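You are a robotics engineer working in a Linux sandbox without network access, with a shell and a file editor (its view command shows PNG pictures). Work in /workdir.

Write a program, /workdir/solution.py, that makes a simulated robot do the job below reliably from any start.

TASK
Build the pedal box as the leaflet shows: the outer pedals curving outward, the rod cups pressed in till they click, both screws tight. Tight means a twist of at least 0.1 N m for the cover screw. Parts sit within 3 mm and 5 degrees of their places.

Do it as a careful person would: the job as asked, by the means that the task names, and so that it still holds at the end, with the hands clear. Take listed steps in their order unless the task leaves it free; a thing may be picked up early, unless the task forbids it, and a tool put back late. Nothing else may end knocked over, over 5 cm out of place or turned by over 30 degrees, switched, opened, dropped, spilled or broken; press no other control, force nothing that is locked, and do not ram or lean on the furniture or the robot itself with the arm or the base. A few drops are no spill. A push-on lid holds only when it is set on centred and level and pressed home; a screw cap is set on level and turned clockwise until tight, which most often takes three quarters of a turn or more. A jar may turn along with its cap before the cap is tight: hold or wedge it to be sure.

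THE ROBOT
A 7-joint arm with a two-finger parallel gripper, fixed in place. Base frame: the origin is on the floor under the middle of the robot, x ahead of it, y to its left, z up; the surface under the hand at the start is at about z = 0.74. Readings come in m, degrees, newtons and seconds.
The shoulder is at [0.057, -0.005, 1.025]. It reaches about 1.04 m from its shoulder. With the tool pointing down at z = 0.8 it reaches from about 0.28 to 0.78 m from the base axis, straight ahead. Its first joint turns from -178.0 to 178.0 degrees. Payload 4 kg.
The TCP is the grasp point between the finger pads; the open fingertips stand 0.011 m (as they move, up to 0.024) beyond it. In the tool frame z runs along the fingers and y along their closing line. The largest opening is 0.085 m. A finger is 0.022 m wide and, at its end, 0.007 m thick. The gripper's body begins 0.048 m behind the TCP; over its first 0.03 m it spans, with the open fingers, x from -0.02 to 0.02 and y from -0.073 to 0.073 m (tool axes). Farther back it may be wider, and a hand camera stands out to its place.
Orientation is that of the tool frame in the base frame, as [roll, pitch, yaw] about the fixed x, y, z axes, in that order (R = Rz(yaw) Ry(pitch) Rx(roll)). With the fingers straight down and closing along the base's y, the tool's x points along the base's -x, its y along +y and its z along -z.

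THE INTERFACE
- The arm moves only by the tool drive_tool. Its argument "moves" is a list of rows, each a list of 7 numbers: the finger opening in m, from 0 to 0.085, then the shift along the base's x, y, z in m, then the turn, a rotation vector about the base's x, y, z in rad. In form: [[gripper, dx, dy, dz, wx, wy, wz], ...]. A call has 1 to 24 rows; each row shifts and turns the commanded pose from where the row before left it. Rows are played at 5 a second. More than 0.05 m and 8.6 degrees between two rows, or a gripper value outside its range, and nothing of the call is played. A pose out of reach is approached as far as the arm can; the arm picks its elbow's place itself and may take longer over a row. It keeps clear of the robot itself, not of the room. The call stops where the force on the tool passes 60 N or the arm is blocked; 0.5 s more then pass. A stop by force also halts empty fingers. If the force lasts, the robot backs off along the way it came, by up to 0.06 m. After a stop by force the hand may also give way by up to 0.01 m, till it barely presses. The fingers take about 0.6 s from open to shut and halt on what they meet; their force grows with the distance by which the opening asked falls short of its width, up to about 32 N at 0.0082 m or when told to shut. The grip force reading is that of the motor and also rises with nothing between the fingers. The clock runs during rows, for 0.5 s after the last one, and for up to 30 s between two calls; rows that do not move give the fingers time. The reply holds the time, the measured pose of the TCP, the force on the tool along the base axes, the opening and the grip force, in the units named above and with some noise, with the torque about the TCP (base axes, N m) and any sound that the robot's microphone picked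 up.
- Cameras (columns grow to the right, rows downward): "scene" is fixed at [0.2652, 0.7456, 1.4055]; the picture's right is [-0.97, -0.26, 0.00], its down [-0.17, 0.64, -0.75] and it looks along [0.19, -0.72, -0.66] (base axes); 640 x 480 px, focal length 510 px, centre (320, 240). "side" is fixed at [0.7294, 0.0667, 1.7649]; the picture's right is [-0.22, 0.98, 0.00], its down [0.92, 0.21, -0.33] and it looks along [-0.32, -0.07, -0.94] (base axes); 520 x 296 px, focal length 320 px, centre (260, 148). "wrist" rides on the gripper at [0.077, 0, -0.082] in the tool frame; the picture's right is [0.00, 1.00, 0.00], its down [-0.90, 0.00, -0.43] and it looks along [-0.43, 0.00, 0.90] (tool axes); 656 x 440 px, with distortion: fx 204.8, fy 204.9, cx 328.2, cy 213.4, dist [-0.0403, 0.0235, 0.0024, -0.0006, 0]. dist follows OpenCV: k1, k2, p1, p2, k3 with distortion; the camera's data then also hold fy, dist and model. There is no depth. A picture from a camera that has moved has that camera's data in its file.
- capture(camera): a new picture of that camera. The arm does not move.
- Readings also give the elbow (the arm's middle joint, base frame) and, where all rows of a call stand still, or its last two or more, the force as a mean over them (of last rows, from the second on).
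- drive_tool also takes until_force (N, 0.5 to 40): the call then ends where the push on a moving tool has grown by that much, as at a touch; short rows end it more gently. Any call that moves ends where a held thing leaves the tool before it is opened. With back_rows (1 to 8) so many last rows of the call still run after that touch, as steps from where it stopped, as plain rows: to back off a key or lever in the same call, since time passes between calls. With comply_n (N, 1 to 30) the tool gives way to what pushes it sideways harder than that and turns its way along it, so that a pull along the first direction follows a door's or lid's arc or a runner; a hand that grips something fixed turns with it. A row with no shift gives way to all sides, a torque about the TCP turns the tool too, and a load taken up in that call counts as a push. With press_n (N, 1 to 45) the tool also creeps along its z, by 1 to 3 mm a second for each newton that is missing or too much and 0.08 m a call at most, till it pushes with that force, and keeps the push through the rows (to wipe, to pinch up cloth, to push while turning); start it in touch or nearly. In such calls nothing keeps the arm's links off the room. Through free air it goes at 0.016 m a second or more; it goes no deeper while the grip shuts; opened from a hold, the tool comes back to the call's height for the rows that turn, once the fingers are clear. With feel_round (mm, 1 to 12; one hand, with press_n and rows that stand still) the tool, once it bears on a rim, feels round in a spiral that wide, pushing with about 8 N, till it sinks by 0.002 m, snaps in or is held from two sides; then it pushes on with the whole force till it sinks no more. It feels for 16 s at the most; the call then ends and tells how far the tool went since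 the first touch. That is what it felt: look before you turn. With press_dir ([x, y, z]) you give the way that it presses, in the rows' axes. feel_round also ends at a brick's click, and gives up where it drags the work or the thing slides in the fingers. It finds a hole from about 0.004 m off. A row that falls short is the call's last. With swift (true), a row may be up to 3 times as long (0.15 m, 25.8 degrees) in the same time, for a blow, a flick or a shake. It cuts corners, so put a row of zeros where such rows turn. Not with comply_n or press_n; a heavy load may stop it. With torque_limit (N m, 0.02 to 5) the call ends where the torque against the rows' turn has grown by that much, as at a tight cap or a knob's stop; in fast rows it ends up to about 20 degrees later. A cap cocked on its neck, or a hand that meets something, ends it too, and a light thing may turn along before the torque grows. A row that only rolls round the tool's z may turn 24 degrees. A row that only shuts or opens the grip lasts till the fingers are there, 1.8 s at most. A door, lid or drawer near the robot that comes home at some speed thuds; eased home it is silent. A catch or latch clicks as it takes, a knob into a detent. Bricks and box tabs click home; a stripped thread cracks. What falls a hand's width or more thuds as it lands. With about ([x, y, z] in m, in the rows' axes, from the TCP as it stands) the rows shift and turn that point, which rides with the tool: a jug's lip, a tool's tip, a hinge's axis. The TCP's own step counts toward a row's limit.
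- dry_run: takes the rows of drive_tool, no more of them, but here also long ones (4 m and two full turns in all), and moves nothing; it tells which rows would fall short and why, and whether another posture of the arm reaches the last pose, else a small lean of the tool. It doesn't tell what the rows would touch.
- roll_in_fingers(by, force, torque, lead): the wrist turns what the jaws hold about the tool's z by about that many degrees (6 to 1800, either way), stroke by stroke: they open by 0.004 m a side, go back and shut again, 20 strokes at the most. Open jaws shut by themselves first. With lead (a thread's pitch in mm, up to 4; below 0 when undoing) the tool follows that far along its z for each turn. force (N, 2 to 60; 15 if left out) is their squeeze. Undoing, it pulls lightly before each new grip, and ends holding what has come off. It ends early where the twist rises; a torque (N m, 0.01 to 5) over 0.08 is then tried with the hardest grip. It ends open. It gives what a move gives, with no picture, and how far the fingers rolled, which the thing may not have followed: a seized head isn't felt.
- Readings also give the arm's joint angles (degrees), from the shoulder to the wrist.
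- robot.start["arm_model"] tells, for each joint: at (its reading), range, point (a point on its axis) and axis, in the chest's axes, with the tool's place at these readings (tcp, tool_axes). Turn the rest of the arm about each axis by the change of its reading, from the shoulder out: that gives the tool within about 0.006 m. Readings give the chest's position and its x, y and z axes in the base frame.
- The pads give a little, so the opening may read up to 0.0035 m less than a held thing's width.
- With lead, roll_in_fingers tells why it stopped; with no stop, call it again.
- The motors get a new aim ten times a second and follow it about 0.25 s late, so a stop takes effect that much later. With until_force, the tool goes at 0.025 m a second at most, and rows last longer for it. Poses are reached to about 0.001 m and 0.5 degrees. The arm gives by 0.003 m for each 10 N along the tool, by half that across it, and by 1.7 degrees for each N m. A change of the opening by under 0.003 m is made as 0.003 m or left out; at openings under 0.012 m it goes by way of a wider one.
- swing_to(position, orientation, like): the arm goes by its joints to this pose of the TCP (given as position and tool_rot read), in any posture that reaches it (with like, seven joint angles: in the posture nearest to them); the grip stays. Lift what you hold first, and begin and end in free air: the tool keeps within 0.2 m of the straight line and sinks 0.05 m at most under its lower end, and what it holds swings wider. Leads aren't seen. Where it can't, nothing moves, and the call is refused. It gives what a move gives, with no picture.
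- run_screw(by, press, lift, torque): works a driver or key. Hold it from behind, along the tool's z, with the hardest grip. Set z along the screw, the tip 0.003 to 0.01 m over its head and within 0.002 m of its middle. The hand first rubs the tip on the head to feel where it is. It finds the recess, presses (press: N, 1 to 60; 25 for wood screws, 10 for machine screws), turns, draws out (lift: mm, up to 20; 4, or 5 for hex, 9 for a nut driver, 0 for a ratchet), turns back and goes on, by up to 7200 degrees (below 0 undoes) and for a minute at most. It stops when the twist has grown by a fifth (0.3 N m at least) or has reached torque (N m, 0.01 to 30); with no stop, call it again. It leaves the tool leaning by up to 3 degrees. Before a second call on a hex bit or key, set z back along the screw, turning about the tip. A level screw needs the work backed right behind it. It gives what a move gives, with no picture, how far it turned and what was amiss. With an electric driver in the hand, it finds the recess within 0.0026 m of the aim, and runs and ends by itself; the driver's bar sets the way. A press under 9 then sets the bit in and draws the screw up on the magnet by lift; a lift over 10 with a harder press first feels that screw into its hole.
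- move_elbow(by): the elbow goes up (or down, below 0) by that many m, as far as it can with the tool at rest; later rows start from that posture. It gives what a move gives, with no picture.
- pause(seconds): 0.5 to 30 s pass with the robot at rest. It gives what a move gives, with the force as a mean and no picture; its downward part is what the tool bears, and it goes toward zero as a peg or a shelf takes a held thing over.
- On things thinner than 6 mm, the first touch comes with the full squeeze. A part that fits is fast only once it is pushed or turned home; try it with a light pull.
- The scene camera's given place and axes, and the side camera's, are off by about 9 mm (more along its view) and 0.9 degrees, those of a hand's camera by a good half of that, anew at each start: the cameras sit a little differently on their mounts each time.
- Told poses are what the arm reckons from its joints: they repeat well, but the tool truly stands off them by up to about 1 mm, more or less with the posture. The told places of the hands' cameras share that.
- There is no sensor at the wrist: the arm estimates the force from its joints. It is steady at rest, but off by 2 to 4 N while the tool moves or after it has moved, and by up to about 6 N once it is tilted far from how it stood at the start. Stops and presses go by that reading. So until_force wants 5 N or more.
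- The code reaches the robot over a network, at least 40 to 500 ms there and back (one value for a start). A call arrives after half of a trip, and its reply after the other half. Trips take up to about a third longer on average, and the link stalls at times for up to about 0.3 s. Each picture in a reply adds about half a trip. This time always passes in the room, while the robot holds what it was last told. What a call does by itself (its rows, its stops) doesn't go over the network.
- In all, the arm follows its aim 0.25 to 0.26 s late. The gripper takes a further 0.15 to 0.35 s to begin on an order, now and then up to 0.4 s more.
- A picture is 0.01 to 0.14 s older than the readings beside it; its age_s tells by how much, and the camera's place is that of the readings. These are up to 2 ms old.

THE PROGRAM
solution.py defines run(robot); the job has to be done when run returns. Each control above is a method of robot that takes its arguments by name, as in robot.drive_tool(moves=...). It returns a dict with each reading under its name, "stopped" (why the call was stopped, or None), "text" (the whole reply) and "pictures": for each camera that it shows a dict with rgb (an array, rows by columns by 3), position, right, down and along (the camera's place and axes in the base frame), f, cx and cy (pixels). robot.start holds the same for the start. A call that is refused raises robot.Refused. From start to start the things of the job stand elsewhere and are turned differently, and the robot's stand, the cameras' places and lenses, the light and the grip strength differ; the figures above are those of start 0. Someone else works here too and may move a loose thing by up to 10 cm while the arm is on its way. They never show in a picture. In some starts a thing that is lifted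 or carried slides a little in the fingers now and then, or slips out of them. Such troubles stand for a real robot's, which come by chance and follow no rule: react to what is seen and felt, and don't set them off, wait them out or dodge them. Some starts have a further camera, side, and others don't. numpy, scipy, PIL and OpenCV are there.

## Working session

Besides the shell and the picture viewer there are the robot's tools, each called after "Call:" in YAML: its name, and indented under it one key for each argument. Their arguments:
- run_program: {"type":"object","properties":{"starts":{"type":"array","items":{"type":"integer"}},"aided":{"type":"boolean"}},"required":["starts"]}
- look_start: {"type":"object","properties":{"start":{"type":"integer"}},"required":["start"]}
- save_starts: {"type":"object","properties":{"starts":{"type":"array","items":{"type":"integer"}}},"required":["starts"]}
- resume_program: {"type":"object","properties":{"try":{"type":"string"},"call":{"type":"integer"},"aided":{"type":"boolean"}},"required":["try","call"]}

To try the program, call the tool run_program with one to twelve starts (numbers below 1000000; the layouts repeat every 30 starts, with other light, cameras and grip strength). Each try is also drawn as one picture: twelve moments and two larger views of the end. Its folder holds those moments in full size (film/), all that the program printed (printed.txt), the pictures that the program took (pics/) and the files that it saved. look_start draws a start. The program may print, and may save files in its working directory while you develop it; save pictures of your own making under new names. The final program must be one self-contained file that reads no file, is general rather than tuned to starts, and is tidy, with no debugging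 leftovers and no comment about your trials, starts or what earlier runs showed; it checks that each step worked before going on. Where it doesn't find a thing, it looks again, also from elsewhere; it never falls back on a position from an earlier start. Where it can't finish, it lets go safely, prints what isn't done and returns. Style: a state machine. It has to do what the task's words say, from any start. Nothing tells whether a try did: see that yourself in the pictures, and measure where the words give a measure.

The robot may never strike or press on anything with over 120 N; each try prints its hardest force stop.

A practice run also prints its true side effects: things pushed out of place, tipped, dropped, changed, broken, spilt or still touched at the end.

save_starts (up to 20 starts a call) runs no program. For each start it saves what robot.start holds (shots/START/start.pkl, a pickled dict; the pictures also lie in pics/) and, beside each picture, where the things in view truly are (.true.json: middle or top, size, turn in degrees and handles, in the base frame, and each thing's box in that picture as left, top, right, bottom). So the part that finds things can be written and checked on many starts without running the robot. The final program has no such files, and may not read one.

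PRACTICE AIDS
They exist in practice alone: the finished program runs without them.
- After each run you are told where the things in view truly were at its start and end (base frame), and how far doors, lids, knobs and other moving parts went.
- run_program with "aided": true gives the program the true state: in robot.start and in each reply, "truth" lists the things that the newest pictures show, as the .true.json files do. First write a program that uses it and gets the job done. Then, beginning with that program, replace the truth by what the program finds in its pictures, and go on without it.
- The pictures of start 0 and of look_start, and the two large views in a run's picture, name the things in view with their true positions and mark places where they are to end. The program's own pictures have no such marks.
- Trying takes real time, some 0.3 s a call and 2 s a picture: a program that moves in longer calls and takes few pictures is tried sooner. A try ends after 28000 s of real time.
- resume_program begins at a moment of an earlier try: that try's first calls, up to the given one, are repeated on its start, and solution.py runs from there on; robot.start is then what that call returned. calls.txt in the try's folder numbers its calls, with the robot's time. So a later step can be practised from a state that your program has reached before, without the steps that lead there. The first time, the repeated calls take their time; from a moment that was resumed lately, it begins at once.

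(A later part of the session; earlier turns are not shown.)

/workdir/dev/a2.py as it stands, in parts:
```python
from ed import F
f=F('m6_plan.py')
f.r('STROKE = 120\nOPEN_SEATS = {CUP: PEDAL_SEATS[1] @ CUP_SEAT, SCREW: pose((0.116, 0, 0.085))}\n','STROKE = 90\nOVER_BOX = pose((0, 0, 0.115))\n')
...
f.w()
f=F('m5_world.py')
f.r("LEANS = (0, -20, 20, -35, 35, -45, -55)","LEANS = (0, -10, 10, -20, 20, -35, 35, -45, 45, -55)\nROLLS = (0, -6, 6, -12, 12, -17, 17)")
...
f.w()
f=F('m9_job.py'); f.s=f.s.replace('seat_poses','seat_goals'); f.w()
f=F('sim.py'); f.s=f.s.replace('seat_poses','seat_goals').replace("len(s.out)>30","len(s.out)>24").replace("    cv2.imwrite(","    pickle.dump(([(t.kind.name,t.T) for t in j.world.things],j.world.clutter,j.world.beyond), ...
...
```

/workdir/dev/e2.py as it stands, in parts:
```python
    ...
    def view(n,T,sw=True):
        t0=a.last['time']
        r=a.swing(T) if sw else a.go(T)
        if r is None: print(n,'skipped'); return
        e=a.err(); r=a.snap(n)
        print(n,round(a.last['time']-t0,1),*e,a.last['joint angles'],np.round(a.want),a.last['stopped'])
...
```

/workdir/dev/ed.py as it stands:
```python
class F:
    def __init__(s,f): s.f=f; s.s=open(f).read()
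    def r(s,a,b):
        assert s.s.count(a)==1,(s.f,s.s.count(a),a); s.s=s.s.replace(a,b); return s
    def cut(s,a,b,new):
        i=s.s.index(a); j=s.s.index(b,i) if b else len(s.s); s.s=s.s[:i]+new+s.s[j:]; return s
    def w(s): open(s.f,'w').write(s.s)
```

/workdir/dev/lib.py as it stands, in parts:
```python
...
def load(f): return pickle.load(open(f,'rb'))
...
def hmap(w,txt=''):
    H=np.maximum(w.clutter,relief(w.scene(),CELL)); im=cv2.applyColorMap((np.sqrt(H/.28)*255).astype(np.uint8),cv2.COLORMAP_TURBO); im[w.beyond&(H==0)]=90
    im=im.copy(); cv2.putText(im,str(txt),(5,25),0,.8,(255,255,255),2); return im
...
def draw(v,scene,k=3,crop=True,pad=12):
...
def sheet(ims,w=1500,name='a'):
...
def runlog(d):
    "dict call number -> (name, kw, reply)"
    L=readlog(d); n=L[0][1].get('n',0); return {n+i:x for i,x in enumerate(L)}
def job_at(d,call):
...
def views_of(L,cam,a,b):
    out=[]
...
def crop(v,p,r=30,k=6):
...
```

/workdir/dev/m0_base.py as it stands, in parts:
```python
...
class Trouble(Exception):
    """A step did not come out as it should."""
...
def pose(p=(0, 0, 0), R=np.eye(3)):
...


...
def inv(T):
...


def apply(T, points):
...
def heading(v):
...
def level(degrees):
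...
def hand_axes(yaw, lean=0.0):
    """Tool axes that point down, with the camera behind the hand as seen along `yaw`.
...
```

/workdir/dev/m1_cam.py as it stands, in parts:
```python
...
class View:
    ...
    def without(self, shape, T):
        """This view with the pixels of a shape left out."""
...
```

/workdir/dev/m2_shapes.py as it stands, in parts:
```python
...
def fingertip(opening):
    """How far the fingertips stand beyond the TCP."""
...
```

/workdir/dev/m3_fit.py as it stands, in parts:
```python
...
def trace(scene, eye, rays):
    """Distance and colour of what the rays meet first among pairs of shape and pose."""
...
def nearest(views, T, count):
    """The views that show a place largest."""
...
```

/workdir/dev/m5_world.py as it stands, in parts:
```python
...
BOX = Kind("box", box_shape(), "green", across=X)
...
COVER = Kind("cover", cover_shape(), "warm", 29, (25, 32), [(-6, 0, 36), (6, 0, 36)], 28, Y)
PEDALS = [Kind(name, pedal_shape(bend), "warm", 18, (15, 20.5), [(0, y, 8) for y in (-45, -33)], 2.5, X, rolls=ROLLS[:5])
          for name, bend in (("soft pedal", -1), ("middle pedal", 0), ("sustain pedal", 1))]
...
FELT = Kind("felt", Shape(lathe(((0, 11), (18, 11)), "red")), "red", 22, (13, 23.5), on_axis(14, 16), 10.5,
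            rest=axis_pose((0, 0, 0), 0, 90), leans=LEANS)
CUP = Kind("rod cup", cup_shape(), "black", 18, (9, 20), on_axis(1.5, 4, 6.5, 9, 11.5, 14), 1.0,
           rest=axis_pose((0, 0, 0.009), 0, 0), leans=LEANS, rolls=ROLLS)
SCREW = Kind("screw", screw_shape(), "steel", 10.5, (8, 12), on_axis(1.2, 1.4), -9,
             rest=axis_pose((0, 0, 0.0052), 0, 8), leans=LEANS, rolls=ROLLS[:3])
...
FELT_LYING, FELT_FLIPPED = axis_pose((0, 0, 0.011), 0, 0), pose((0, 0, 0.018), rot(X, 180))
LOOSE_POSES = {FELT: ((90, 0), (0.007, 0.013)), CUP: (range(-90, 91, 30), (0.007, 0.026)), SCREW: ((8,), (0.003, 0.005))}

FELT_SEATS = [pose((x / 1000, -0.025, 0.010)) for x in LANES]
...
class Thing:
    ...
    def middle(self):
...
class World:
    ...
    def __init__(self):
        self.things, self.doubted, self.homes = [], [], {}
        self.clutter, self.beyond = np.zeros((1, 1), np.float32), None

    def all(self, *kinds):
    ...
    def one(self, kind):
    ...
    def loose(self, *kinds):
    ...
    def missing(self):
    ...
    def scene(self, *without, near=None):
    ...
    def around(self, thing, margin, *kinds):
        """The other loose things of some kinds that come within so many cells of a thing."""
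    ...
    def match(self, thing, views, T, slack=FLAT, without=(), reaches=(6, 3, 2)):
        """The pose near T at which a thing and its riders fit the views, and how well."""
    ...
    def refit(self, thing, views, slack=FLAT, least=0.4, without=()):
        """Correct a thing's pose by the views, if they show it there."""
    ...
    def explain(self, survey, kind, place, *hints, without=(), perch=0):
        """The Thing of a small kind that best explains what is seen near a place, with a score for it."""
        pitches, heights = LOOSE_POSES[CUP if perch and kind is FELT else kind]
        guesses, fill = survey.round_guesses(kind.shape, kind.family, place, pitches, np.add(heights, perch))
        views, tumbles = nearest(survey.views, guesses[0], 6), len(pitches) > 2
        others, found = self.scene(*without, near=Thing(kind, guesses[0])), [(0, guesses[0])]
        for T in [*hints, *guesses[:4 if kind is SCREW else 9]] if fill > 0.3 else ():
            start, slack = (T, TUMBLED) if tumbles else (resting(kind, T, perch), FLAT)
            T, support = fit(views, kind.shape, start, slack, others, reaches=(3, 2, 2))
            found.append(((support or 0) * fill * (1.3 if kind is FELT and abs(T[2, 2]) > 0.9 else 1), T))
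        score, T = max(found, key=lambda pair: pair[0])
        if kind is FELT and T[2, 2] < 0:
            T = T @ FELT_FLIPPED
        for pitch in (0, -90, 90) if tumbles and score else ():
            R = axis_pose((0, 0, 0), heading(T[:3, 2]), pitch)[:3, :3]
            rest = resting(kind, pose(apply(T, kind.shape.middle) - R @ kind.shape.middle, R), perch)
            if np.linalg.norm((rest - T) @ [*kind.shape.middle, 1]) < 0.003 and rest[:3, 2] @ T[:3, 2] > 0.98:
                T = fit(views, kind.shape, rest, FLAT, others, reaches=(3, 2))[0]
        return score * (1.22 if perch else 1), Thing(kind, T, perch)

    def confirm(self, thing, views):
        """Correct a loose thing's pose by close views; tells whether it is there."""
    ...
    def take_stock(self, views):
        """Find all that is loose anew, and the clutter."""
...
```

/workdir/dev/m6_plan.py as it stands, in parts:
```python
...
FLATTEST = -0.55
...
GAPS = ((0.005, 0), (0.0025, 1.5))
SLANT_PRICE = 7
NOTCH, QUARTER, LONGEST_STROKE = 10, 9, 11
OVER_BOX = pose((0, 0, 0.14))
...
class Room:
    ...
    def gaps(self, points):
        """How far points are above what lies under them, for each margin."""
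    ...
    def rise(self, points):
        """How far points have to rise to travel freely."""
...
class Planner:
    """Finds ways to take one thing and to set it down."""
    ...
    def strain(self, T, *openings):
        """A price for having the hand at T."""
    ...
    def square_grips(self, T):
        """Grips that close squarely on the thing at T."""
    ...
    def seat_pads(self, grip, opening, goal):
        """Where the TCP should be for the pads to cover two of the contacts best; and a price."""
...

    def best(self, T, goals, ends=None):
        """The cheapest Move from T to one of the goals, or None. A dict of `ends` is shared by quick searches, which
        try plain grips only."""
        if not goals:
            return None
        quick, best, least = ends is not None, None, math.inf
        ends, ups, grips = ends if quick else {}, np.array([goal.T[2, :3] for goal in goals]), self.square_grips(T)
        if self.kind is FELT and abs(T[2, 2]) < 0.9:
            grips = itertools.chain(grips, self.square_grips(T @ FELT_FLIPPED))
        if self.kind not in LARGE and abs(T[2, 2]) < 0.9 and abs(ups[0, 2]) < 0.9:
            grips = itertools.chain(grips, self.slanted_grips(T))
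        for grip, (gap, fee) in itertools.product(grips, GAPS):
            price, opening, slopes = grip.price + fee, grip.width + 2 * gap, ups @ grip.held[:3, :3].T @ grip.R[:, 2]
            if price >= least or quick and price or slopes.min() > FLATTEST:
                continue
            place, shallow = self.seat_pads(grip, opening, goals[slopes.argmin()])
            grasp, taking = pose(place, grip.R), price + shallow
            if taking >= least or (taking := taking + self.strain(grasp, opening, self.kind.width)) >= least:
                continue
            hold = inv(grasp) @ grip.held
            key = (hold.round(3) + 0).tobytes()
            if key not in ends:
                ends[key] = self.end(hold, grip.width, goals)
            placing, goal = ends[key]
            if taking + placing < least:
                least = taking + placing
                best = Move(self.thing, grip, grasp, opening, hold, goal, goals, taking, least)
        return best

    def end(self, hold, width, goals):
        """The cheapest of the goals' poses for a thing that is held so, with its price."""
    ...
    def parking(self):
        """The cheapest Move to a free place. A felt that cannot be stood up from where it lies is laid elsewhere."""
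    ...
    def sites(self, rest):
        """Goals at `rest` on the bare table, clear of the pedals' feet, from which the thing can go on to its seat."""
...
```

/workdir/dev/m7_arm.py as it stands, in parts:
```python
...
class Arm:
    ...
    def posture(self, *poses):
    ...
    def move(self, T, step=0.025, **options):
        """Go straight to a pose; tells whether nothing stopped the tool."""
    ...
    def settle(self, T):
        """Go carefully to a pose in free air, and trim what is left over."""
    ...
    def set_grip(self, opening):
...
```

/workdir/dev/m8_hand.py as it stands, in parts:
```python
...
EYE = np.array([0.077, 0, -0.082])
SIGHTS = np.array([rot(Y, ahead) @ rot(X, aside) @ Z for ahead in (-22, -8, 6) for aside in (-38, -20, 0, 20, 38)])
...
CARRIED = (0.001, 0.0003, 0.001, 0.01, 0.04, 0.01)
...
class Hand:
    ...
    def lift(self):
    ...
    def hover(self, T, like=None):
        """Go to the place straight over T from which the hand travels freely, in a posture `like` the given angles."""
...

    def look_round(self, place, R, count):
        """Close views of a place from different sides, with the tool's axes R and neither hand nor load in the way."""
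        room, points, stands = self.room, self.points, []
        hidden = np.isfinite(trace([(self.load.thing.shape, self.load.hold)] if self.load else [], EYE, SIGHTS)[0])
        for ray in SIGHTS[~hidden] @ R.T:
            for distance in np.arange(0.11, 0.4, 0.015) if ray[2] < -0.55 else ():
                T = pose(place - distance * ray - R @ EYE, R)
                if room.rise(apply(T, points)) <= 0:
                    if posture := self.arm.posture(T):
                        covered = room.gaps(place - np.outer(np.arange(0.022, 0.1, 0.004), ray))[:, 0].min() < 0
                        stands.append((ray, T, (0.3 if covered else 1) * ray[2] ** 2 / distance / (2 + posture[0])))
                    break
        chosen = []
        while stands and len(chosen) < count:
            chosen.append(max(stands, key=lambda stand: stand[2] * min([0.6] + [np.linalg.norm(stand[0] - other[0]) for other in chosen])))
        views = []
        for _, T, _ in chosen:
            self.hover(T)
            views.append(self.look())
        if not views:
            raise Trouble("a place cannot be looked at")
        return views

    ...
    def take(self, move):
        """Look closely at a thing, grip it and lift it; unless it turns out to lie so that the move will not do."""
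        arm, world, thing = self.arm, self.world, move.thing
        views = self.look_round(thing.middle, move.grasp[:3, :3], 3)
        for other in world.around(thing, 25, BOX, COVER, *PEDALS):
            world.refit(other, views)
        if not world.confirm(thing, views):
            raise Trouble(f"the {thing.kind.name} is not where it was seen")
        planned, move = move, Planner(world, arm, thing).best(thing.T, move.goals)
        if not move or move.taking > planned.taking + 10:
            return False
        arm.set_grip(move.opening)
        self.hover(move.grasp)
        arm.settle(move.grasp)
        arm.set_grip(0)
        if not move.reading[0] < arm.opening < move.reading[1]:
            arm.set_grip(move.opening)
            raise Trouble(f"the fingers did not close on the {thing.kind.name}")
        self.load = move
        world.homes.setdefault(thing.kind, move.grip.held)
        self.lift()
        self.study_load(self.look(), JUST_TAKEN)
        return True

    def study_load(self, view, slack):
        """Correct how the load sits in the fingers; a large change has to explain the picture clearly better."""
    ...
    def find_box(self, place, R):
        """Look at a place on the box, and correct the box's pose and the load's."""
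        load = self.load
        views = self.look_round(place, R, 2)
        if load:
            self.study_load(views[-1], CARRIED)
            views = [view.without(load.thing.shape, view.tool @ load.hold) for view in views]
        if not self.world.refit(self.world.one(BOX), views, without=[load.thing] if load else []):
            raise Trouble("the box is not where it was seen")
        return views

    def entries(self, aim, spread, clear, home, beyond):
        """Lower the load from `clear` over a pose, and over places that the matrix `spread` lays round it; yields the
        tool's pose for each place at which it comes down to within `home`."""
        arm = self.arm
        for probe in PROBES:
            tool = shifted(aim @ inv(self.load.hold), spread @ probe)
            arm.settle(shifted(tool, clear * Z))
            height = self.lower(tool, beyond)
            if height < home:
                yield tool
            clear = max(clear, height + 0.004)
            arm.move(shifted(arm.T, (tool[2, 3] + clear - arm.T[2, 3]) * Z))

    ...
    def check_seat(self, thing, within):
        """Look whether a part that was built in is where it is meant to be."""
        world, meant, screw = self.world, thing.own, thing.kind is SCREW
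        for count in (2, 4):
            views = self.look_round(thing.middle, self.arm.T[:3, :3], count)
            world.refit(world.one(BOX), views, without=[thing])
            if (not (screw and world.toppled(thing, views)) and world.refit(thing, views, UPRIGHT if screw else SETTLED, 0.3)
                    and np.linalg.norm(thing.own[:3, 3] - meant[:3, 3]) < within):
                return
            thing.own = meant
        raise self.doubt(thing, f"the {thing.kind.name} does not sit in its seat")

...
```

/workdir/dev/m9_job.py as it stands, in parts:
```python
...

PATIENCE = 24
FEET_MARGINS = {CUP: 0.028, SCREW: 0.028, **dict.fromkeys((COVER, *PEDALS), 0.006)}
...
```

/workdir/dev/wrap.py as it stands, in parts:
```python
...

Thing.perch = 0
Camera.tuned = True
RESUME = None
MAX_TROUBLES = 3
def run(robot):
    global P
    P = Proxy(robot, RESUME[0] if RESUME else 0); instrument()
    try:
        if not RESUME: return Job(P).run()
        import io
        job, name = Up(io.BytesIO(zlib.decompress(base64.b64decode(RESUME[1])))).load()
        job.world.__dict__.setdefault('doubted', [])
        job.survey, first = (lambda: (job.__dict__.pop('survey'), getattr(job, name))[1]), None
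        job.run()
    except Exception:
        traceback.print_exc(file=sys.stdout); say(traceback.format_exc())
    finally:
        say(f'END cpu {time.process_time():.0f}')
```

```bash
cd /workdir/dev; python fin.py '030*'; cd ../runs; t(){ cut -c1-115 | sed 's/ F\[.*//'; }; echo "#14"; grep -m1 -B4 'cannot be looked' 030_start14/trace.txt | t;  echo "#17"; grep -m2 -B5 'box is not where' 030_start17/trace.txt | t; echo "#20"; tail -8 030_start20/trace.txt | t; grep -A3 'TAKE screwdriver' 030_start20/trace.txt | t; echo "#21"; grep -B5 -A6 'stopped short' 030_start21/trace.txt | t; echo "#16";  awk '/TAKE screw at/{p=1} p' 030_start16/trace.txt | grep -E 'TAKE|TROUBLE|stock|confirm|thud' | t | head -24
```

```text
start10 [0,0,0]-1/0 [-1,0,0]-1/0 [-1,-1,0]+0/0 sight 3 twists 10 [[], [23]] probes 25 cpu ['122']
start13 [-1,1,0]-1/0 [-1,0,0]-1/0 [-1,-1,0]+0/0 sight 2 twists 11 [[26, 0], [359, 21]] probes 24 cpu ['131']
start14 [0,0,0]+0/0 [0,0,0]-1/0 [0,0,0]+0/0 sight 0 twists 0 [] probes 10 cpu ['170']
start15 [0,1,0]+0/0 [-1,1,0]+0/0 [-1,0,0]+0/0 sight 2 twists 8 [[0, 49], [36, 0]] probes 22 cpu ['119']
start16 [0,1,0]+0/0 [0,1,0]+0/0 [-1,0,0]+0/0 sight 0 twists 2 [] probes 17 cpu ['213']
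start17 [0,1,0]+0/0 [0,0,0]-1/0 [0,0,0]+0/0 sight 0 twists 0 [] probes 17 cpu ['181']
start18 [0,1,0]-1/0 [-2,0,0]-1/0 [-2,-1,0]-1/0 sight 2 twists 9 [[40, 0], [0, 29]] probes 24 cpu ['121']
start19 [1,1,0]+0/0 [0,1,0]-1/0 [-1,0,0]-1/0 sight 3 twists 10 [[0, 21], [27, 0]] probes 26 cpu ['119']
start20 [1,0,0]+1/0 [1,0,0]+1/0 [0,1,0]+0/0 sight 2 twists 8 [[29], [0]] probes 26 cpu ['126']
start21 [2,1,0]+0/0 [1,1,0]+0/0 [-2,0,0]+0/0 sight 2 twists 8 [[0, 48], [32, 0]] probes 24 cpu ['141']
#14
[524 909s]   lower 0.9 (113,36,0)
[526 914s]    heard: snap
[535 924s]   sits 0.53 d[-0.3, 0.4, -0.6] err[1, 0, -1] tilt0
[535 924s] TAKE rod cup at [0.441, 0.236, 0.749] (74,-55,0) c4/1
[535 924s] TROUBLE a place cannot be looked at
#17
[497 753s] TAKE rod cup at [0.581, 0.136, 0.749] (271,-35,0) c3/4
[513 780s]   confirm True moved[0.3, 0.4, 0.0] up0.00 err[-1, 1, 0] tilt90
[522 794s]   load 0.34 d[0.0, 0.0, 0.0] r[0.0, 0.0, 0.0] err[0, 1, -1] tilt90
[522 794s]   took (271,-35,0) w12.0 c3
[531 810s]   load 0.3 d[0.0, 0.0, 0.0] r[0.0, 0.0, 0.0] err[0, 1, 1] tilt0
[531 810s] TROUBLE the box is not where it was seen
--
[603 913s] TAKE rod cup at [0.581, 0.136, 0.749] (271,-35,0) c3/4
[620 954s]   confirm True moved[-0.0, 0.0, 0.0] up0.00 err[0, 1, 0] tilt90
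[630 969s]   load 0.4 d[0.0, 0.0, 0.0] r[0.0, 0.0, 0.0] err[-1, 1, 0] tilt91
[630 969s]   took (271,-35,0) w12.0 c2
[639 984s]   load 0.38 d[0.7, -0.1, 0.8] r[0.0, -0.9, -0.0] err[-1, 1, -1] tilt1
[639 984s] TROUBLE the box is not where it was seen
#20
[951 1756s] TAKE screwdriver at [0.432, 0.514, 0.752] (150,-25,0) c0/1
[960 1767s]   confirm True moved[-0.2, 1.7, 0.0] up0.06 err[-1, 1, -3] tilt0
[969 1781s]   load 0.67 d[0.7, 0.1, 0.4] r[-0.0, 1.0, 0.1] err[-1, 0, -3] tilt1
[969 1781s]   took (150,-25,0) w33.6 c0
[969 1781s]  down at [0.71, 0.594, 0.747]
[977 1798s]   load 0.62 d[-0.9, -0.2, -0.4] r[0.1, -0.8, -0.3] err[0, 0, -3] tilt2
[981 1805s]   lower 0.3 (248,-25,0)
[983 1808s] END cpu 126
[813 1542s] TAKE screwdriver at [0.671, 0.499, 0.752] (248,-25,0) c1/5
[825 1564s]   confirm True moved[0.1, 0.5, 0.0] up0.06 err[1, 0, -3] tilt0
[834 1578s]   load 0.72 d[0.5, -0.1, 0.2] r[0.1, -0.3, -0.3] err[0, 0, -3] tilt1
[834 1578s]   took (248,-25,0) w33.6 c0
--
[848 1604s] TAKE screwdriver at [0.432, 0.515, 0.752] (150,-56,0) c0/2
[858 1616s]   confirm True moved[-0.0, -0.7, 0.0] up0.06 err[-1, -1, -3] tilt0
[867 1630s]   load 0.63 d[-0.3, -0.1, 0.2] r[0.2, -1.2, -0.1] err[-1, 0, -3] tilt0
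[867 1630s]   took (150,-56,0) w33.1 c0
--
[951 1756s] TAKE screwdriver at [0.432, 0.514, 0.752] (150,-25,0) c0/1
[960 1767s]   confirm True moved[-0.2, 1.7, 0.0] up0.06 err[-1, 1, -3] tilt0
[969 1781s]   load 0.67 d[0.7, 0.1, 0.4] r[-0.0, 1.0, 0.1] err[-1, 0, -3] tilt1
[969 1781s]   took (150,-25,0) w33.6 c0
#21
[341 556s]   load 0.53 d[0.2, 0.1, 0.1] r[0.1, -0.2, -0.2] err[-1, -1, 0] tilt0
[343 561s]   lower -1.1 (180,-1,0)
[352 571s]   sits 0.7 d[-1.4, -1.0, -0.4] err[-3, -1, 0] tilt0
[352 571s] TAKE soft pedal at [0.484, 0.442, 0.747] (185,0,0) c0/2
[363 585s]   confirm True moved[-0.4, -0.1, 0.0] up1.00 err[-1, 0, -1] tilt0
[368 595s] TROUBLE the hand was stopped short of its aim (stopped in row 15: the force on the tool changed by as mu
[368 595s] == recover
[369 597s] == survey
[427 678s] stock missing [] cpu 113
[427 678s] TAKE soft pedal at [0.425, 0.464, 0.747] (184,0,0) c0/2
[437 700s]   confirm True moved[0.3, -0.2, 0.0] up1.00 err[-1, 0, -1] tilt0
[446 713s]   load 0.59 d[0.3, -0.1, 0.1] r[-0.0, -0.4, 0.0] err[0, 0, 0] tilt0
#16
[306 490s] TAKE screw at [0.366, 0.064, 0.744] (176,10,0) c1/4
[315 499s]   confirm True moved[-0.1, -0.0, 0.0] up0.14 err[0, 0, 0] tilt82
[334 528s] TAKE soft pedal at [0.439, 0.451, 0.747] (173,0,0) c2/2
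[346 545s]   confirm True moved[-0.1, 0.1, 0.0] up1.00 err[-2, 1, -1] tilt0
[379 588s] TAKE sustain pedal at [0.409, 0.391, 0.747] (173,0,0) c7/2
[388 598s]   confirm True moved[-0.5, -0.2, 0.0] up1.00 err[-2, 1, -1] tilt0
[418 635s] TAKE middle pedal at [0.441, 0.303, 0.747] (183,0,12) c8/2
[428 647s]   confirm True moved[-0.3, -0.3, 0.0] up1.00 err[-2, 1, 0] tilt0
[464 691s] TAKE rod cup at [0.604, -0.123, 0.749] (169,-45,0) c4/4
[486 740s]   confirm True moved[0.0, -0.1, 0.0] up0.00 err[0, 1, 0] tilt90
[529 805s] TAKE rod cup at [0.418, 0.353, 0.749] (197,35,0) c3/4
[538 816s]   confirm True moved[0.3, 0.2, 0.0] up0.00 err[0, 1, 0] tilt90
[576 873s] TAKE rod cup at [0.542, 0.385, 0.749] (337,-10,0) c0/2
[587 887s]   confirm True moved[0.5, 0.8, 0.0] up0.00 err[-2, 1, 0] tilt90
[606 916s] TAKE rod cup at [0.529, 0.453, 0.749] (280,-55,0) c2/2
[618 933s]   confirm True moved[-3.3, -0.9, 0.0] up0.00 err[-1, 1, 0] tilt90
[655 987s] TAKE cover at [0.424, -0.08, 0.768] (181,0,0) c0/0
[666 1000s]   confirm True moved[-0.5, 0.0, 0.0] up1.00 err[0, 1, 0] tilt0
[699 1041s] TAKE screw at [0.386, -0.253, 0.744] (40,-55,0) c3/2
[714 1066s]   confirm True moved[-0.7, -0.2, -0.0] up0.14 err[0, 1, 0] tilt82
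[724 1083s]    heard: thud
[724 1083s] TROUBLE the arm was stopped on its way (the held thing left the tool; the commanded pose is now the mea
[785 1170s] stock missing ['screw'] cpu 131
[845 1259s] stock missing [] cpu 137
```

```bash
cd /workdir/dev; cat > t9.py <<'EOF'
from lib import *
L=runlog('030_start17'); j=job_at('030_start17',531); w=j.world; V=views_of(L,j.arm.camera,523,531); box=w.one(BOX); load=j.hand.load
ims=[]
VV=[v.without(load.thing.shape,v.tool@load.hold) for v in V]
print(len(V),w.match(box,VV,box.T,without=[load.thing])[1],[w.match(box,[v],box.T,without=[load.thing])[1] for v in VV])
for v in VV: ims.append(draw(v,[(box.shape,box.T)]+w.scene(box,load.thing),k=1,crop=False))
L=runlog('030_start16'); j=job_at('030_start16',850); w=j.world
print([(t.middle.round(3),t.perch,t.base is not None) for t in w.all(SCREW)])
V=views_of(L,j.arm.camera,786,875); c=[t['centre'] for t in V[-1].truth if t['name']=='cover screw']; print(c,[(t['centre'],t['tilt']) for v in V[-1:] for t in v.truth if t['name']=='cover screw'])
c=[0.472, -0.233, 0.752]
for v in nearest(V,pose(c),5): ims.append(crop(v,c,43,3))
sheet(ims,1320)
EOF
python t9.py;  cd ../runs; awk '/^\[845/{p=1} p' 030_start16/trace.txt | grep -E 'TAKE|TROUBLE|stock|confirm|thud' | cut -c1-100 | head -16
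```

```text
2 0.2594174095616696 [0.25968044597791146, 0.2549076412011618]
[(array([0.671, 0.243, 0.744]), 0, False), (array([ 0.47 , -0.239,  0.744]), 0, False)]
[[0.672, 0.243, 0.744], [0.472, -0.233, 0.752]] [([0.672, 0.243, 0.744], 82), ([0.472, -0.233, 0.752], 180)]
[845 1259s] stock missing [] cpu 137
[845 1259s] TAKE screw at [0.47, -0.239, 0.744] (80,-55,0) c2/2
[857 1279s]   confirm False moved[0.0, 0.0, 0.0] up0.14 err[-2, -6, -8] tilt180
[857 1279s] TROUBLE the screw is not where it was seen
[921 1367s] stock missing ['screw'] cpu 146
[980 1459s] stock missing [] cpu 151
[980 1459s] TAKE screw at [0.471, -0.239, 0.744] (82,-55,0) c2/2
[989 1474s]   confirm False moved[0.0, 0.0, 0.0] up0.14 err[-1, -6, -8] tilt180
[989 1474s] TROUBLE the screw is not where it was seen
[1053 1563s] stock missing ['screw'] cpu 160
[1112 1654s] stock missing ['screw'] cpu 167
[1112 1654s] TAKE screw at [0.671, 0.243, 0.744] (323,0,0) c2/4
[1126 1688s]   confirm True moved[-0.3, 0.1, 0.0] up0.14 err[-1, 1, 0] tilt82
[1148 1729s] TAKE screw at [0.559, 0.397, 0.744] (160,-55,0) c2/2
[1161 1746s]   confirm True moved[-0.2, 0.6, -0.0] up0.14 err[-1, 1, 0] tilt82
[1234 2025s] TROUBLE not seen: screw
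```

View /workdir/tmp/a.png

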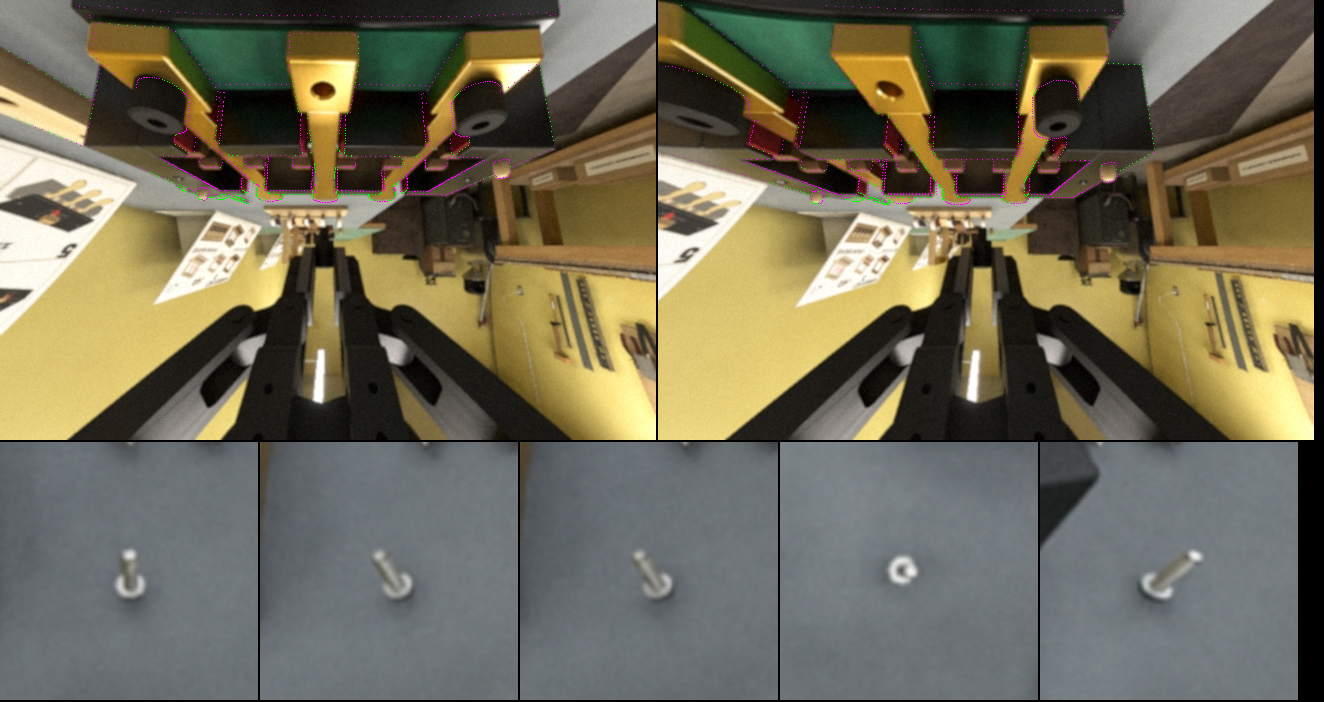

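```bash
cd /workdir/dev; cat > /tmp/e.py <<'EOF'
from ed import F
f=F('m5_world.py')
f.r('''LOOSE_POSES = {FELT: ((90, 0), (0.007, 0.013)), CUP: (range(-90, 91, 30), (0.007, 0.026)), SCREW: ((8,), (0.003, 0.005))}
''','''# The pitches at which small things come to rest, and the range of heights of their middles.
LOOSE_POSES = {FELT: ((90, 0), (0.007, 0.013)), CUP: (range(-90, 91, 30), (0.007, 0.026)), SCREW: ((8, -90), (0.003, 0.013))}
PERCHED_POSES = {FELT: LOOSE_POSES[CUP], CUP: LOOSE_POSES[CUP], SCREW: ((8,), (0.003, 0.005))}
''')
f.r("LOOSE_POSES[CUP if perch and kind is FELT else kind]","(PERCHED_POSES if perch else LOOSE_POSES)[kind]")
f.r("self.things, self.doubted, self.homes = [], [], {}","self.things, self.doubted, self.grasps, self.homes = [], [], [], {}")
f.r("guesses[:4 if kind is SCREW else 9]","guesses[:5 if kind is SCREW else 9]")
f.w()
f=F('m6_plan.py')
f.r("SLANT_PRICE = 7\n","SLANT_PRICE, REPEAT_PRICE = 7, 4\n")
f.r('''            price, opening, slopes = grip.price + fee, grip.width + 2 * gap, ups @ grip.held[:3, :3].T @ grip.R[:, 2]
''','''            price = grip.price + fee + REPEAT_PRICE * max(0, self.repeats(grip) - 1)
            opening, slopes = grip.width + 2 * gap, ups @ grip.held[:3, :3].T @ grip.R[:, 2]
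''')
f.r('''    def best(self, T, goals''','''    def repeats(self, grip):
        """How often much the same grip has been tried at this place."""
        return sum((T[:3, :3] * grip.R).sum() > 2.6 and math.dist(T[:3, 3], grip.contacts[0]) < 0.03 for T in self.world.grasps)

    def best(self, T, goals''')
f.w()
f=F('m8_hand.py')
f.cut("    def look_round(self","        chosen = []",'''    def stands(self, place, R):
        """Triples of a line of sight, a pose with the axes R and a worth, for close views of a place past hand and load."""
        room, points, stands = self.room, self.points, []
        hidden = np.isfinite(trace([(self.load.thing.shape, self.load.hold)] if self.load else [], EYE, SIGHTS)[0])
        for ray in SIGHTS[~hidden] @ R.T:
            for distance in np.arange(0.11, 0.4, 0.015) if ray[2] < -0.55 else ():
                T = pose(place - distance * ray - R @ EYE, R)
                if room.rise(apply(T, points)) <= 0:
                    if posture := self.arm.posture(T):
                        covered = room.gaps(place - np.outer(np.arange(0.022, 0.1, 0.004), ray))[:, 0].min() < 0
                        stands.append((ray, T, (0.3 if covered else 1) * ray[2] ** 2 / distance / (2 + posture[0])))
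                    break
        return stands

    def look_round(self, place, R, count):
        """Close views of a place from different sides, with the tool's axes R where those give a choice."""
        stands = []
        for axes in (R, *(hand_axes(heading(place) + yaw) for yaw in (180, 90, 270))):
            stands += self.stands(place, axes) if len(stands) < 3 else []
''')
f.r('''        views = self.look_round(thing.middle, move.grasp[:3, :3], 3)
''','''        world.grasps.append(move.grasp)
        views = self.look_round(thing.middle, move.grasp[:3, :3], 3)
''')
f.cut("        views = self.look_round(place, R, 2)","    def entries",'''        for axes in (R, hand_axes(heading(place) + 180)):
            views = self.look_round(place, axes, 2)
            if load:
                self.study_load(views[-1], CARRIED)
                views = [view.without(load.thing.shape, view.tool @ load.hold) for view in views]
            if self.world.refit(self.world.one(BOX), views, without=[load.thing] if load else []):
                return views
        raise Trouble("the box is not where it was seen")

''')
f.r('''        for count in (2, 4):
            views = self.look_round(thing.middle, self.arm.T[:3, :3], count)
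''','''        for count, axes in ((2, self.arm.T[:3, :3]), (4, hand_axes(heading(thing.middle) + 180))):
            views = self.look_round(thing.middle, axes, count)
''')
f.w()
F('m9_job.py').r("PATIENCE = 24","PATIENCE = 48").w()
F('wrap.py').r("job.world.__dict__.setdefault('doubted', [])","job.world.__dict__.setdefault('grasps', [])").r("Thing.perch = 0\n","Thing.perch = 0\nWorld.grasps = []\n").w()
EOF
PYTHONPATH=. python /tmp/e.py; cat > t9.py <<'EOF'
from lib import *
import lib
L=runlog('030_start16'); j=job_at('030_start16',785); w=j.world; w.grasps=[]
for a,b in ((725,785),(786,845),(858,921)):
    V=views_of(L,j.arm.camera,a,b); lib.DEBUG=[]; w.take_stock(V); print([(round(s,2),m.round(3).tolist()) for n,s,m in lib.DEBUG if n=='screw'][:4],[t.T[2,2].round(2) for t in w.all(SCREW)])
s=[t for t in w.all(SCREW) if t.T[2,2]<-.5][0]
print(w.confirm(s,views_of(L,j.arm.camera,846,857)),s.middle)
t0=time.time(); m=Planner(w,j.arm,s).parking(); print(m and (m.taking,m.cost,m.grasp.round(3),m.hold.round(4)),time.time()-t0)
EOF
python t9.py; timeout 400 python t.py small 2>&1 | cut -c1-100 | awk '{printf "%s %s %s; ", $1,$5,$6}'
```

```text
[(np.float32(0.67), [0.472, -0.232, 0.752]), (np.float32(0.59), [0.671, 0.244, 0.744]), (np.float32(0.08), [0.398, 0.122, 0.744]), (np.float32(0.06), [0.396, 0.152, 0.744])] [np.float64(-1.0), np.float64(0.14)]
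[(np.float32(0.69), [0.472, -0.232, 0.752]), (np.float32(0.62), [0.671, 0.243, 0.744]), (np.float32(0.14), [0.466, 0.691, 0.744]), (np.float32(0.12), [0.947, -0.292, 0.744])] [np.float64(-1.0), np.float64(0.14)]
[(np.float32(0.7), [0.472, -0.232, 0.752]), (np.float32(0.56), [0.671, 0.243, 0.744]), (np.float32(0.39), [0.405, 0.142, 0.752]), (np.float32(0.15), [0.41, 0.119, 0.752])] [np.float64(-1.0), np.float64(0.14)]
True [ 0.4717 -0.2322  0.7522]
None 0.6776173114776611
0 0.47/0.13 ; 1 0.61/0.17 ; 2 0.45/0.20 ; 3 0.66/0.28 ; 4 0.60/0.24 ; 5 0.47/0.13 ; 6 0.53/0.05 ; 7 0.50/0.15 ; 8 0.64/0.09 ; 9 0.49/0.22 ; 10 0.59/0.00 ; 11 0.58/0.08 ; 12 0.60/0.27 ; 13 0.44/0.18 ; 14 0.55/0.26 ; 15 0.61/0.07 ; 16 0.48/0.14 ; 17 0.50/0.25 (['sustain; 18 0.59/0.20 ; 19 0.43/0.16 ; 20 0.53/0.12 ; 21 0.47/0.08 ; 22 0.61/0.13 ; 23 0.59/0.17 ; 24 0.47/0.17 ; 25 0.68/0.10 ; 26 0.47/0.26 ; 27 0.66/0.00 ; 28 0.57/0.33 ; 29 0.60/0.07 ; 
```

```bash
cd /workdir/dev; cat > t9.py <<'EOF'
from lib import *
L=runlog('030_start16'); j=job_at('030_start16',785); w=j.world; w.grasps=[]
w.take_stock(views_of(L,j.arm.camera,725,785))
s=[t for t in w.all(SCREW) if t.T[2,2]<-.5][0]; p=Planner(w,j.arm,s); goals=p.sites(SCREW.rest); print(len(goals), s.T)
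ups=np.array([g.T[2,:3] for g in goals]); import collections; C=collections.Counter()
for g in p.square_grips(s.T):
    sl=ups@g.held[:3,:3].T@g.R[:,2]
    if sl.min()>FLATTEST: C['slope']+=1; continue
    place,sh=p.seat_pads(g,.0205,goals[sl.argmin()])
    if sh>99: C['pads']+=1; continue
    st=p.strain(pose(place,g.R),.0205,.0105)
    if st>99: C['strain']+=1; continue
    e=p.end(inv(pose(place,g.R))@g.held,g.width,goals); C['end' if e[0]>99 else 'ok']+=1
print(C); cv2.imwrite('../tmp/a.png',hmap(w))
EOF
python t9.py
```

```text
56 [[-1.      0.0009  0.      0.4716]
 [ 0.0009  1.     -0.     -0.2319]
 [-0.      0.     -1.      0.7445]
 [ 0.      0.      0.      1.    ]]
Counter({'slope': 168, 'pads': 72})
```

```bash
cd /workdir/dev; cat > /tmp/e.py <<'EOF'
from ed import F
f=F('m8_hand.py')
f.r('''    def take(self, move):
        """Look closely at a thing, grip it and lift it; unless it turns out to lie so that the move will not do."""
        arm, world, thing = self.arm, self.world, move.thing
        world.grasps.append(move.grasp)
        views = self.look_round(thing.middle, move.grasp[:3, :3], 3)
        for other in world.around(thing, 25, BOX, COVER, *PEDALS):
            world.refit(other, views)
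        if not world.confirm(thing, views):
            raise Trouble(f"the {thing.kind.name} is not where it was seen")
''','''    def inspect(self, thing, R):
        """Look closely at a loose thing and at the large parts round it."""
        views = self.look_round(thing.middle, R, 3)
        for other in self.world.around(thing, 25, BOX, COVER, *PEDALS):
            self.world.refit(other, views, other.slack)
        if not self.world.confirm(thing, views):
            raise Trouble(f"the {thing.kind.name} is not where it was seen")

    def tip_over(self, screw):
        """Lay a screw that stands on its head down with a nudge of the fingertips."""
        self.inspect(screw, hand_axes(heading(screw.middle) + 180))
        planner, place = Planner(self.world, self.arm, screw), screw.middle + (0.004 + fingertip(0)) * Z
        ways = [[pose(place + step * level(yaw), hand_axes(yaw)) for step in (-0.019, 0.004, 0.02)] for yaw in range(0, 360, 30)]
        prices = [sum(planner.strain(T, 0) for T in way) for way in ways]
        if min(prices) == math.inf:
            raise Trouble("a screw stands on its head where the hand cannot get at it")
        start, end, _ = ways[np.argmin(prices)]
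        self.arm.set_grip(0)
        self.hover(start)
        self.arm.settle(start)
        self.arm.settle(end)
        self.lift()

    def take(self, move):
        """Look closely at a thing, grip it and lift it; unless it turns out to lie so that the move will not do."""
        arm, world, thing = self.arm, self.world, move.thing
        world.grasps.append(move.grasp)
        self.inspect(thing, move.grasp[:3, :3])
''')
f.w()
f=F('m9_job.py')
f.r('''        things = [thing for thing, _, _ in choices]
        if not things:
            raise Trouble("not seen: " + ", ".join(self.world.missing()))
''','''        things = [thing for thing, _, _ in choices]
        if not things:
            raise Trouble("not seen: " + ", ".join(self.world.missing()))
''')
f.r('''        if not move:
            raise Trouble("no way to grip the next part was found")
        if self.hand.take(move):
''','''        if not move:
            return self.lay_screw_down
        if self.hand.take(move):
''')
f.r('''    def build_in(self, move''','''    def lay_screw_down(self):
        """Where no grip is found, a screw may have come to stand on its head."""
        standing = [screw for screw in self.world.loose(SCREW) if screw.T[2, 2] < -0.9]
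        if not standing:
            raise Trouble("no way to grip the next part was found")
        self.hand.tip_over(standing[0])
        return self.survey

    def build_in(self, move''')
f.w()
EOF
PYTHONPATH=. python /tmp/e.py; python mk.py resume '030_start16' 785 t=6
```

```text
030_start16 call 725 survey
```

Call:
resume_program:
  try: "030_start16"
  call: 725
  aided: true

```text
start 16: the program ran to its end; ended at 2136 s after 507 calls; force stops 0; side effects: none; picture: runs/031_start16/film.png
truly, at the start (base frame, m): pedal box middle [0.485, 0.13, 0.772], turned -90.0 degrees; felt buffer middle [0.619, -0.168, 0.749], turned 3.0 degrees; soft pedal middle [0.438, 0.452, 0.748], turned -97.0 degrees; felt buffer middle [0.637, -0.035, 0.749], turned -138.0 degrees; sostenuto pedal middle [0.439, 0.302, 0.747], turned -87.0 degrees; felt buffer middle [0.612, -0.081, 0.749], turned -82.0 degrees; sustain pedal middle [0.407, 0.39, 0.748], turned -97.0 degrees; pedal box cover middle [0.424, -0.081, 0.768], turned -179.0 degrees; rod cup middle [0.418, 0.352, 0.749], turned 106.0 degrees; rod cup middle [0.543, 0.384, 0.749], turned 66.0 degrees; rod cup middle [0.604, -0.124, 0.749], turned -10.0 degrees; cover screw middle [0.672, 0.243, 0.744], turned 81.0 degrees; cover screw middle [0.366, 0.064, 0.744], turned -67.0 degrees; yellow plug middle [0.459, -0.329, 0.747], turned 0.0 degrees; red plug middle [0.42, -0.323, 0.747], turned 0.0 degrees; black plug middle [0.342, -0.311, 0.747], turned 0.0 degrees
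truly, at the end (base frame, m): pedal box middle [0.485, 0.13, 0.772], turned -90.0 degrees; felt buffer middle [0.44, 0.13, 0.759], turned 107.0 degrees; soft pedal middle [0.434, 0.205, 0.775], turned -90.0 degrees; felt buffer middle [0.44, 0.061, 0.759], turned 33.0 degrees; sostenuto pedal middle [0.434, 0.13, 0.775], turned -90.0 degrees; felt buffer middle [0.44, 0.2, 0.759], turned -111.0 degrees; sustain pedal middle [0.434, 0.055, 0.775], turned -90.0 degrees; pedal box cover middle [0.465, 0.13, 0.824], turned -90.0 degrees; rod cup middle [0.541, 0.2, 0.786], turned 163.0 degrees; rod cup middle [0.541, 0.06, 0.786], turned 176.0 degrees; rod cup middle [0.541, 0.129, 0.786], turned -39.0 degrees; cross screwdriver middle [0.623, 0.371, 0.755], turned 76.0 degrees; parts block middle [0.608, 0.13, 0.751], turned -90.0 degrees; leaflet middle [0.808, 0.134, 0.873], turned -92.0 degrees; hammer head middle [0.558, 0.588, 0.778], turned -180.0 degrees; hammer head middle [0.514, 0.588, 0.778], turned 180.0 degrees
The pedal box is built.
```

```bash
cd /workdir/runs; grep -E 'TAKE|TROUBLE|stock|confirm|thud|TIGHT|stop:' 031_start16/trace.txt | grep -v torque | cut -c1-100 | head -30; cd ../dev; python mk.py t=10
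```

```text
[785 1172s] stock missing [] cpu 8
[785 1172s] TAKE screw at [0.671, 0.243, 0.744] (323,0,0) c2/4
[799 1204s]   confirm True moved[-0.5, -0.0, 0.0] up0.14 err[-2, 0, 0] tilt82
[821 1244s] TAKE screw at [0.559, 0.397, 0.744] (160,-55,0) c2/2
[834 1261s]   confirm True moved[0.0, 0.4, -0.0] up0.14 err[-1, 1, 0] tilt82
[912 1524s]   confirm True moved[0.2, 0.2, 0.0] up-1.00 err[0, 1, 0] tilt180
[981 1615s] stock missing [] cpu 23
[981 1615s] TAKE screw at [0.453, -0.225, 0.744] (340,0,0) c1/3
[992 1636s]   confirm True moved[-0.1, -0.8, 0.0] up0.14 err[-1, 1, 0] tilt82
[1012 1666s] TAKE screw at [0.452, -0.231, 0.744] (60,-55,0) c2/2
[1024 1681s]   confirm True moved[0.3, 0.2, -0.0] up0.14 err[0, 2, 0] tilt82
[1074 1807s]    stop: it turns too hard, or the strokes slip, at about 0.11 N m
[1092 1928s] TAKE screwdriver at [0.622, 0.373, 0.752] (256,-52,0) c6/2
[1108 1958s]   confirm True moved[0.0, -0.0, 0.0] up0.06 err[-1, 0, -3] tilt0
[1183 2067s]   TIGHT [111.0, 134.0] -> [68.0, 134.0]
[1218 2112s]   TIGHT [68.0, 134.0] -> [68.0, 103.0]
```

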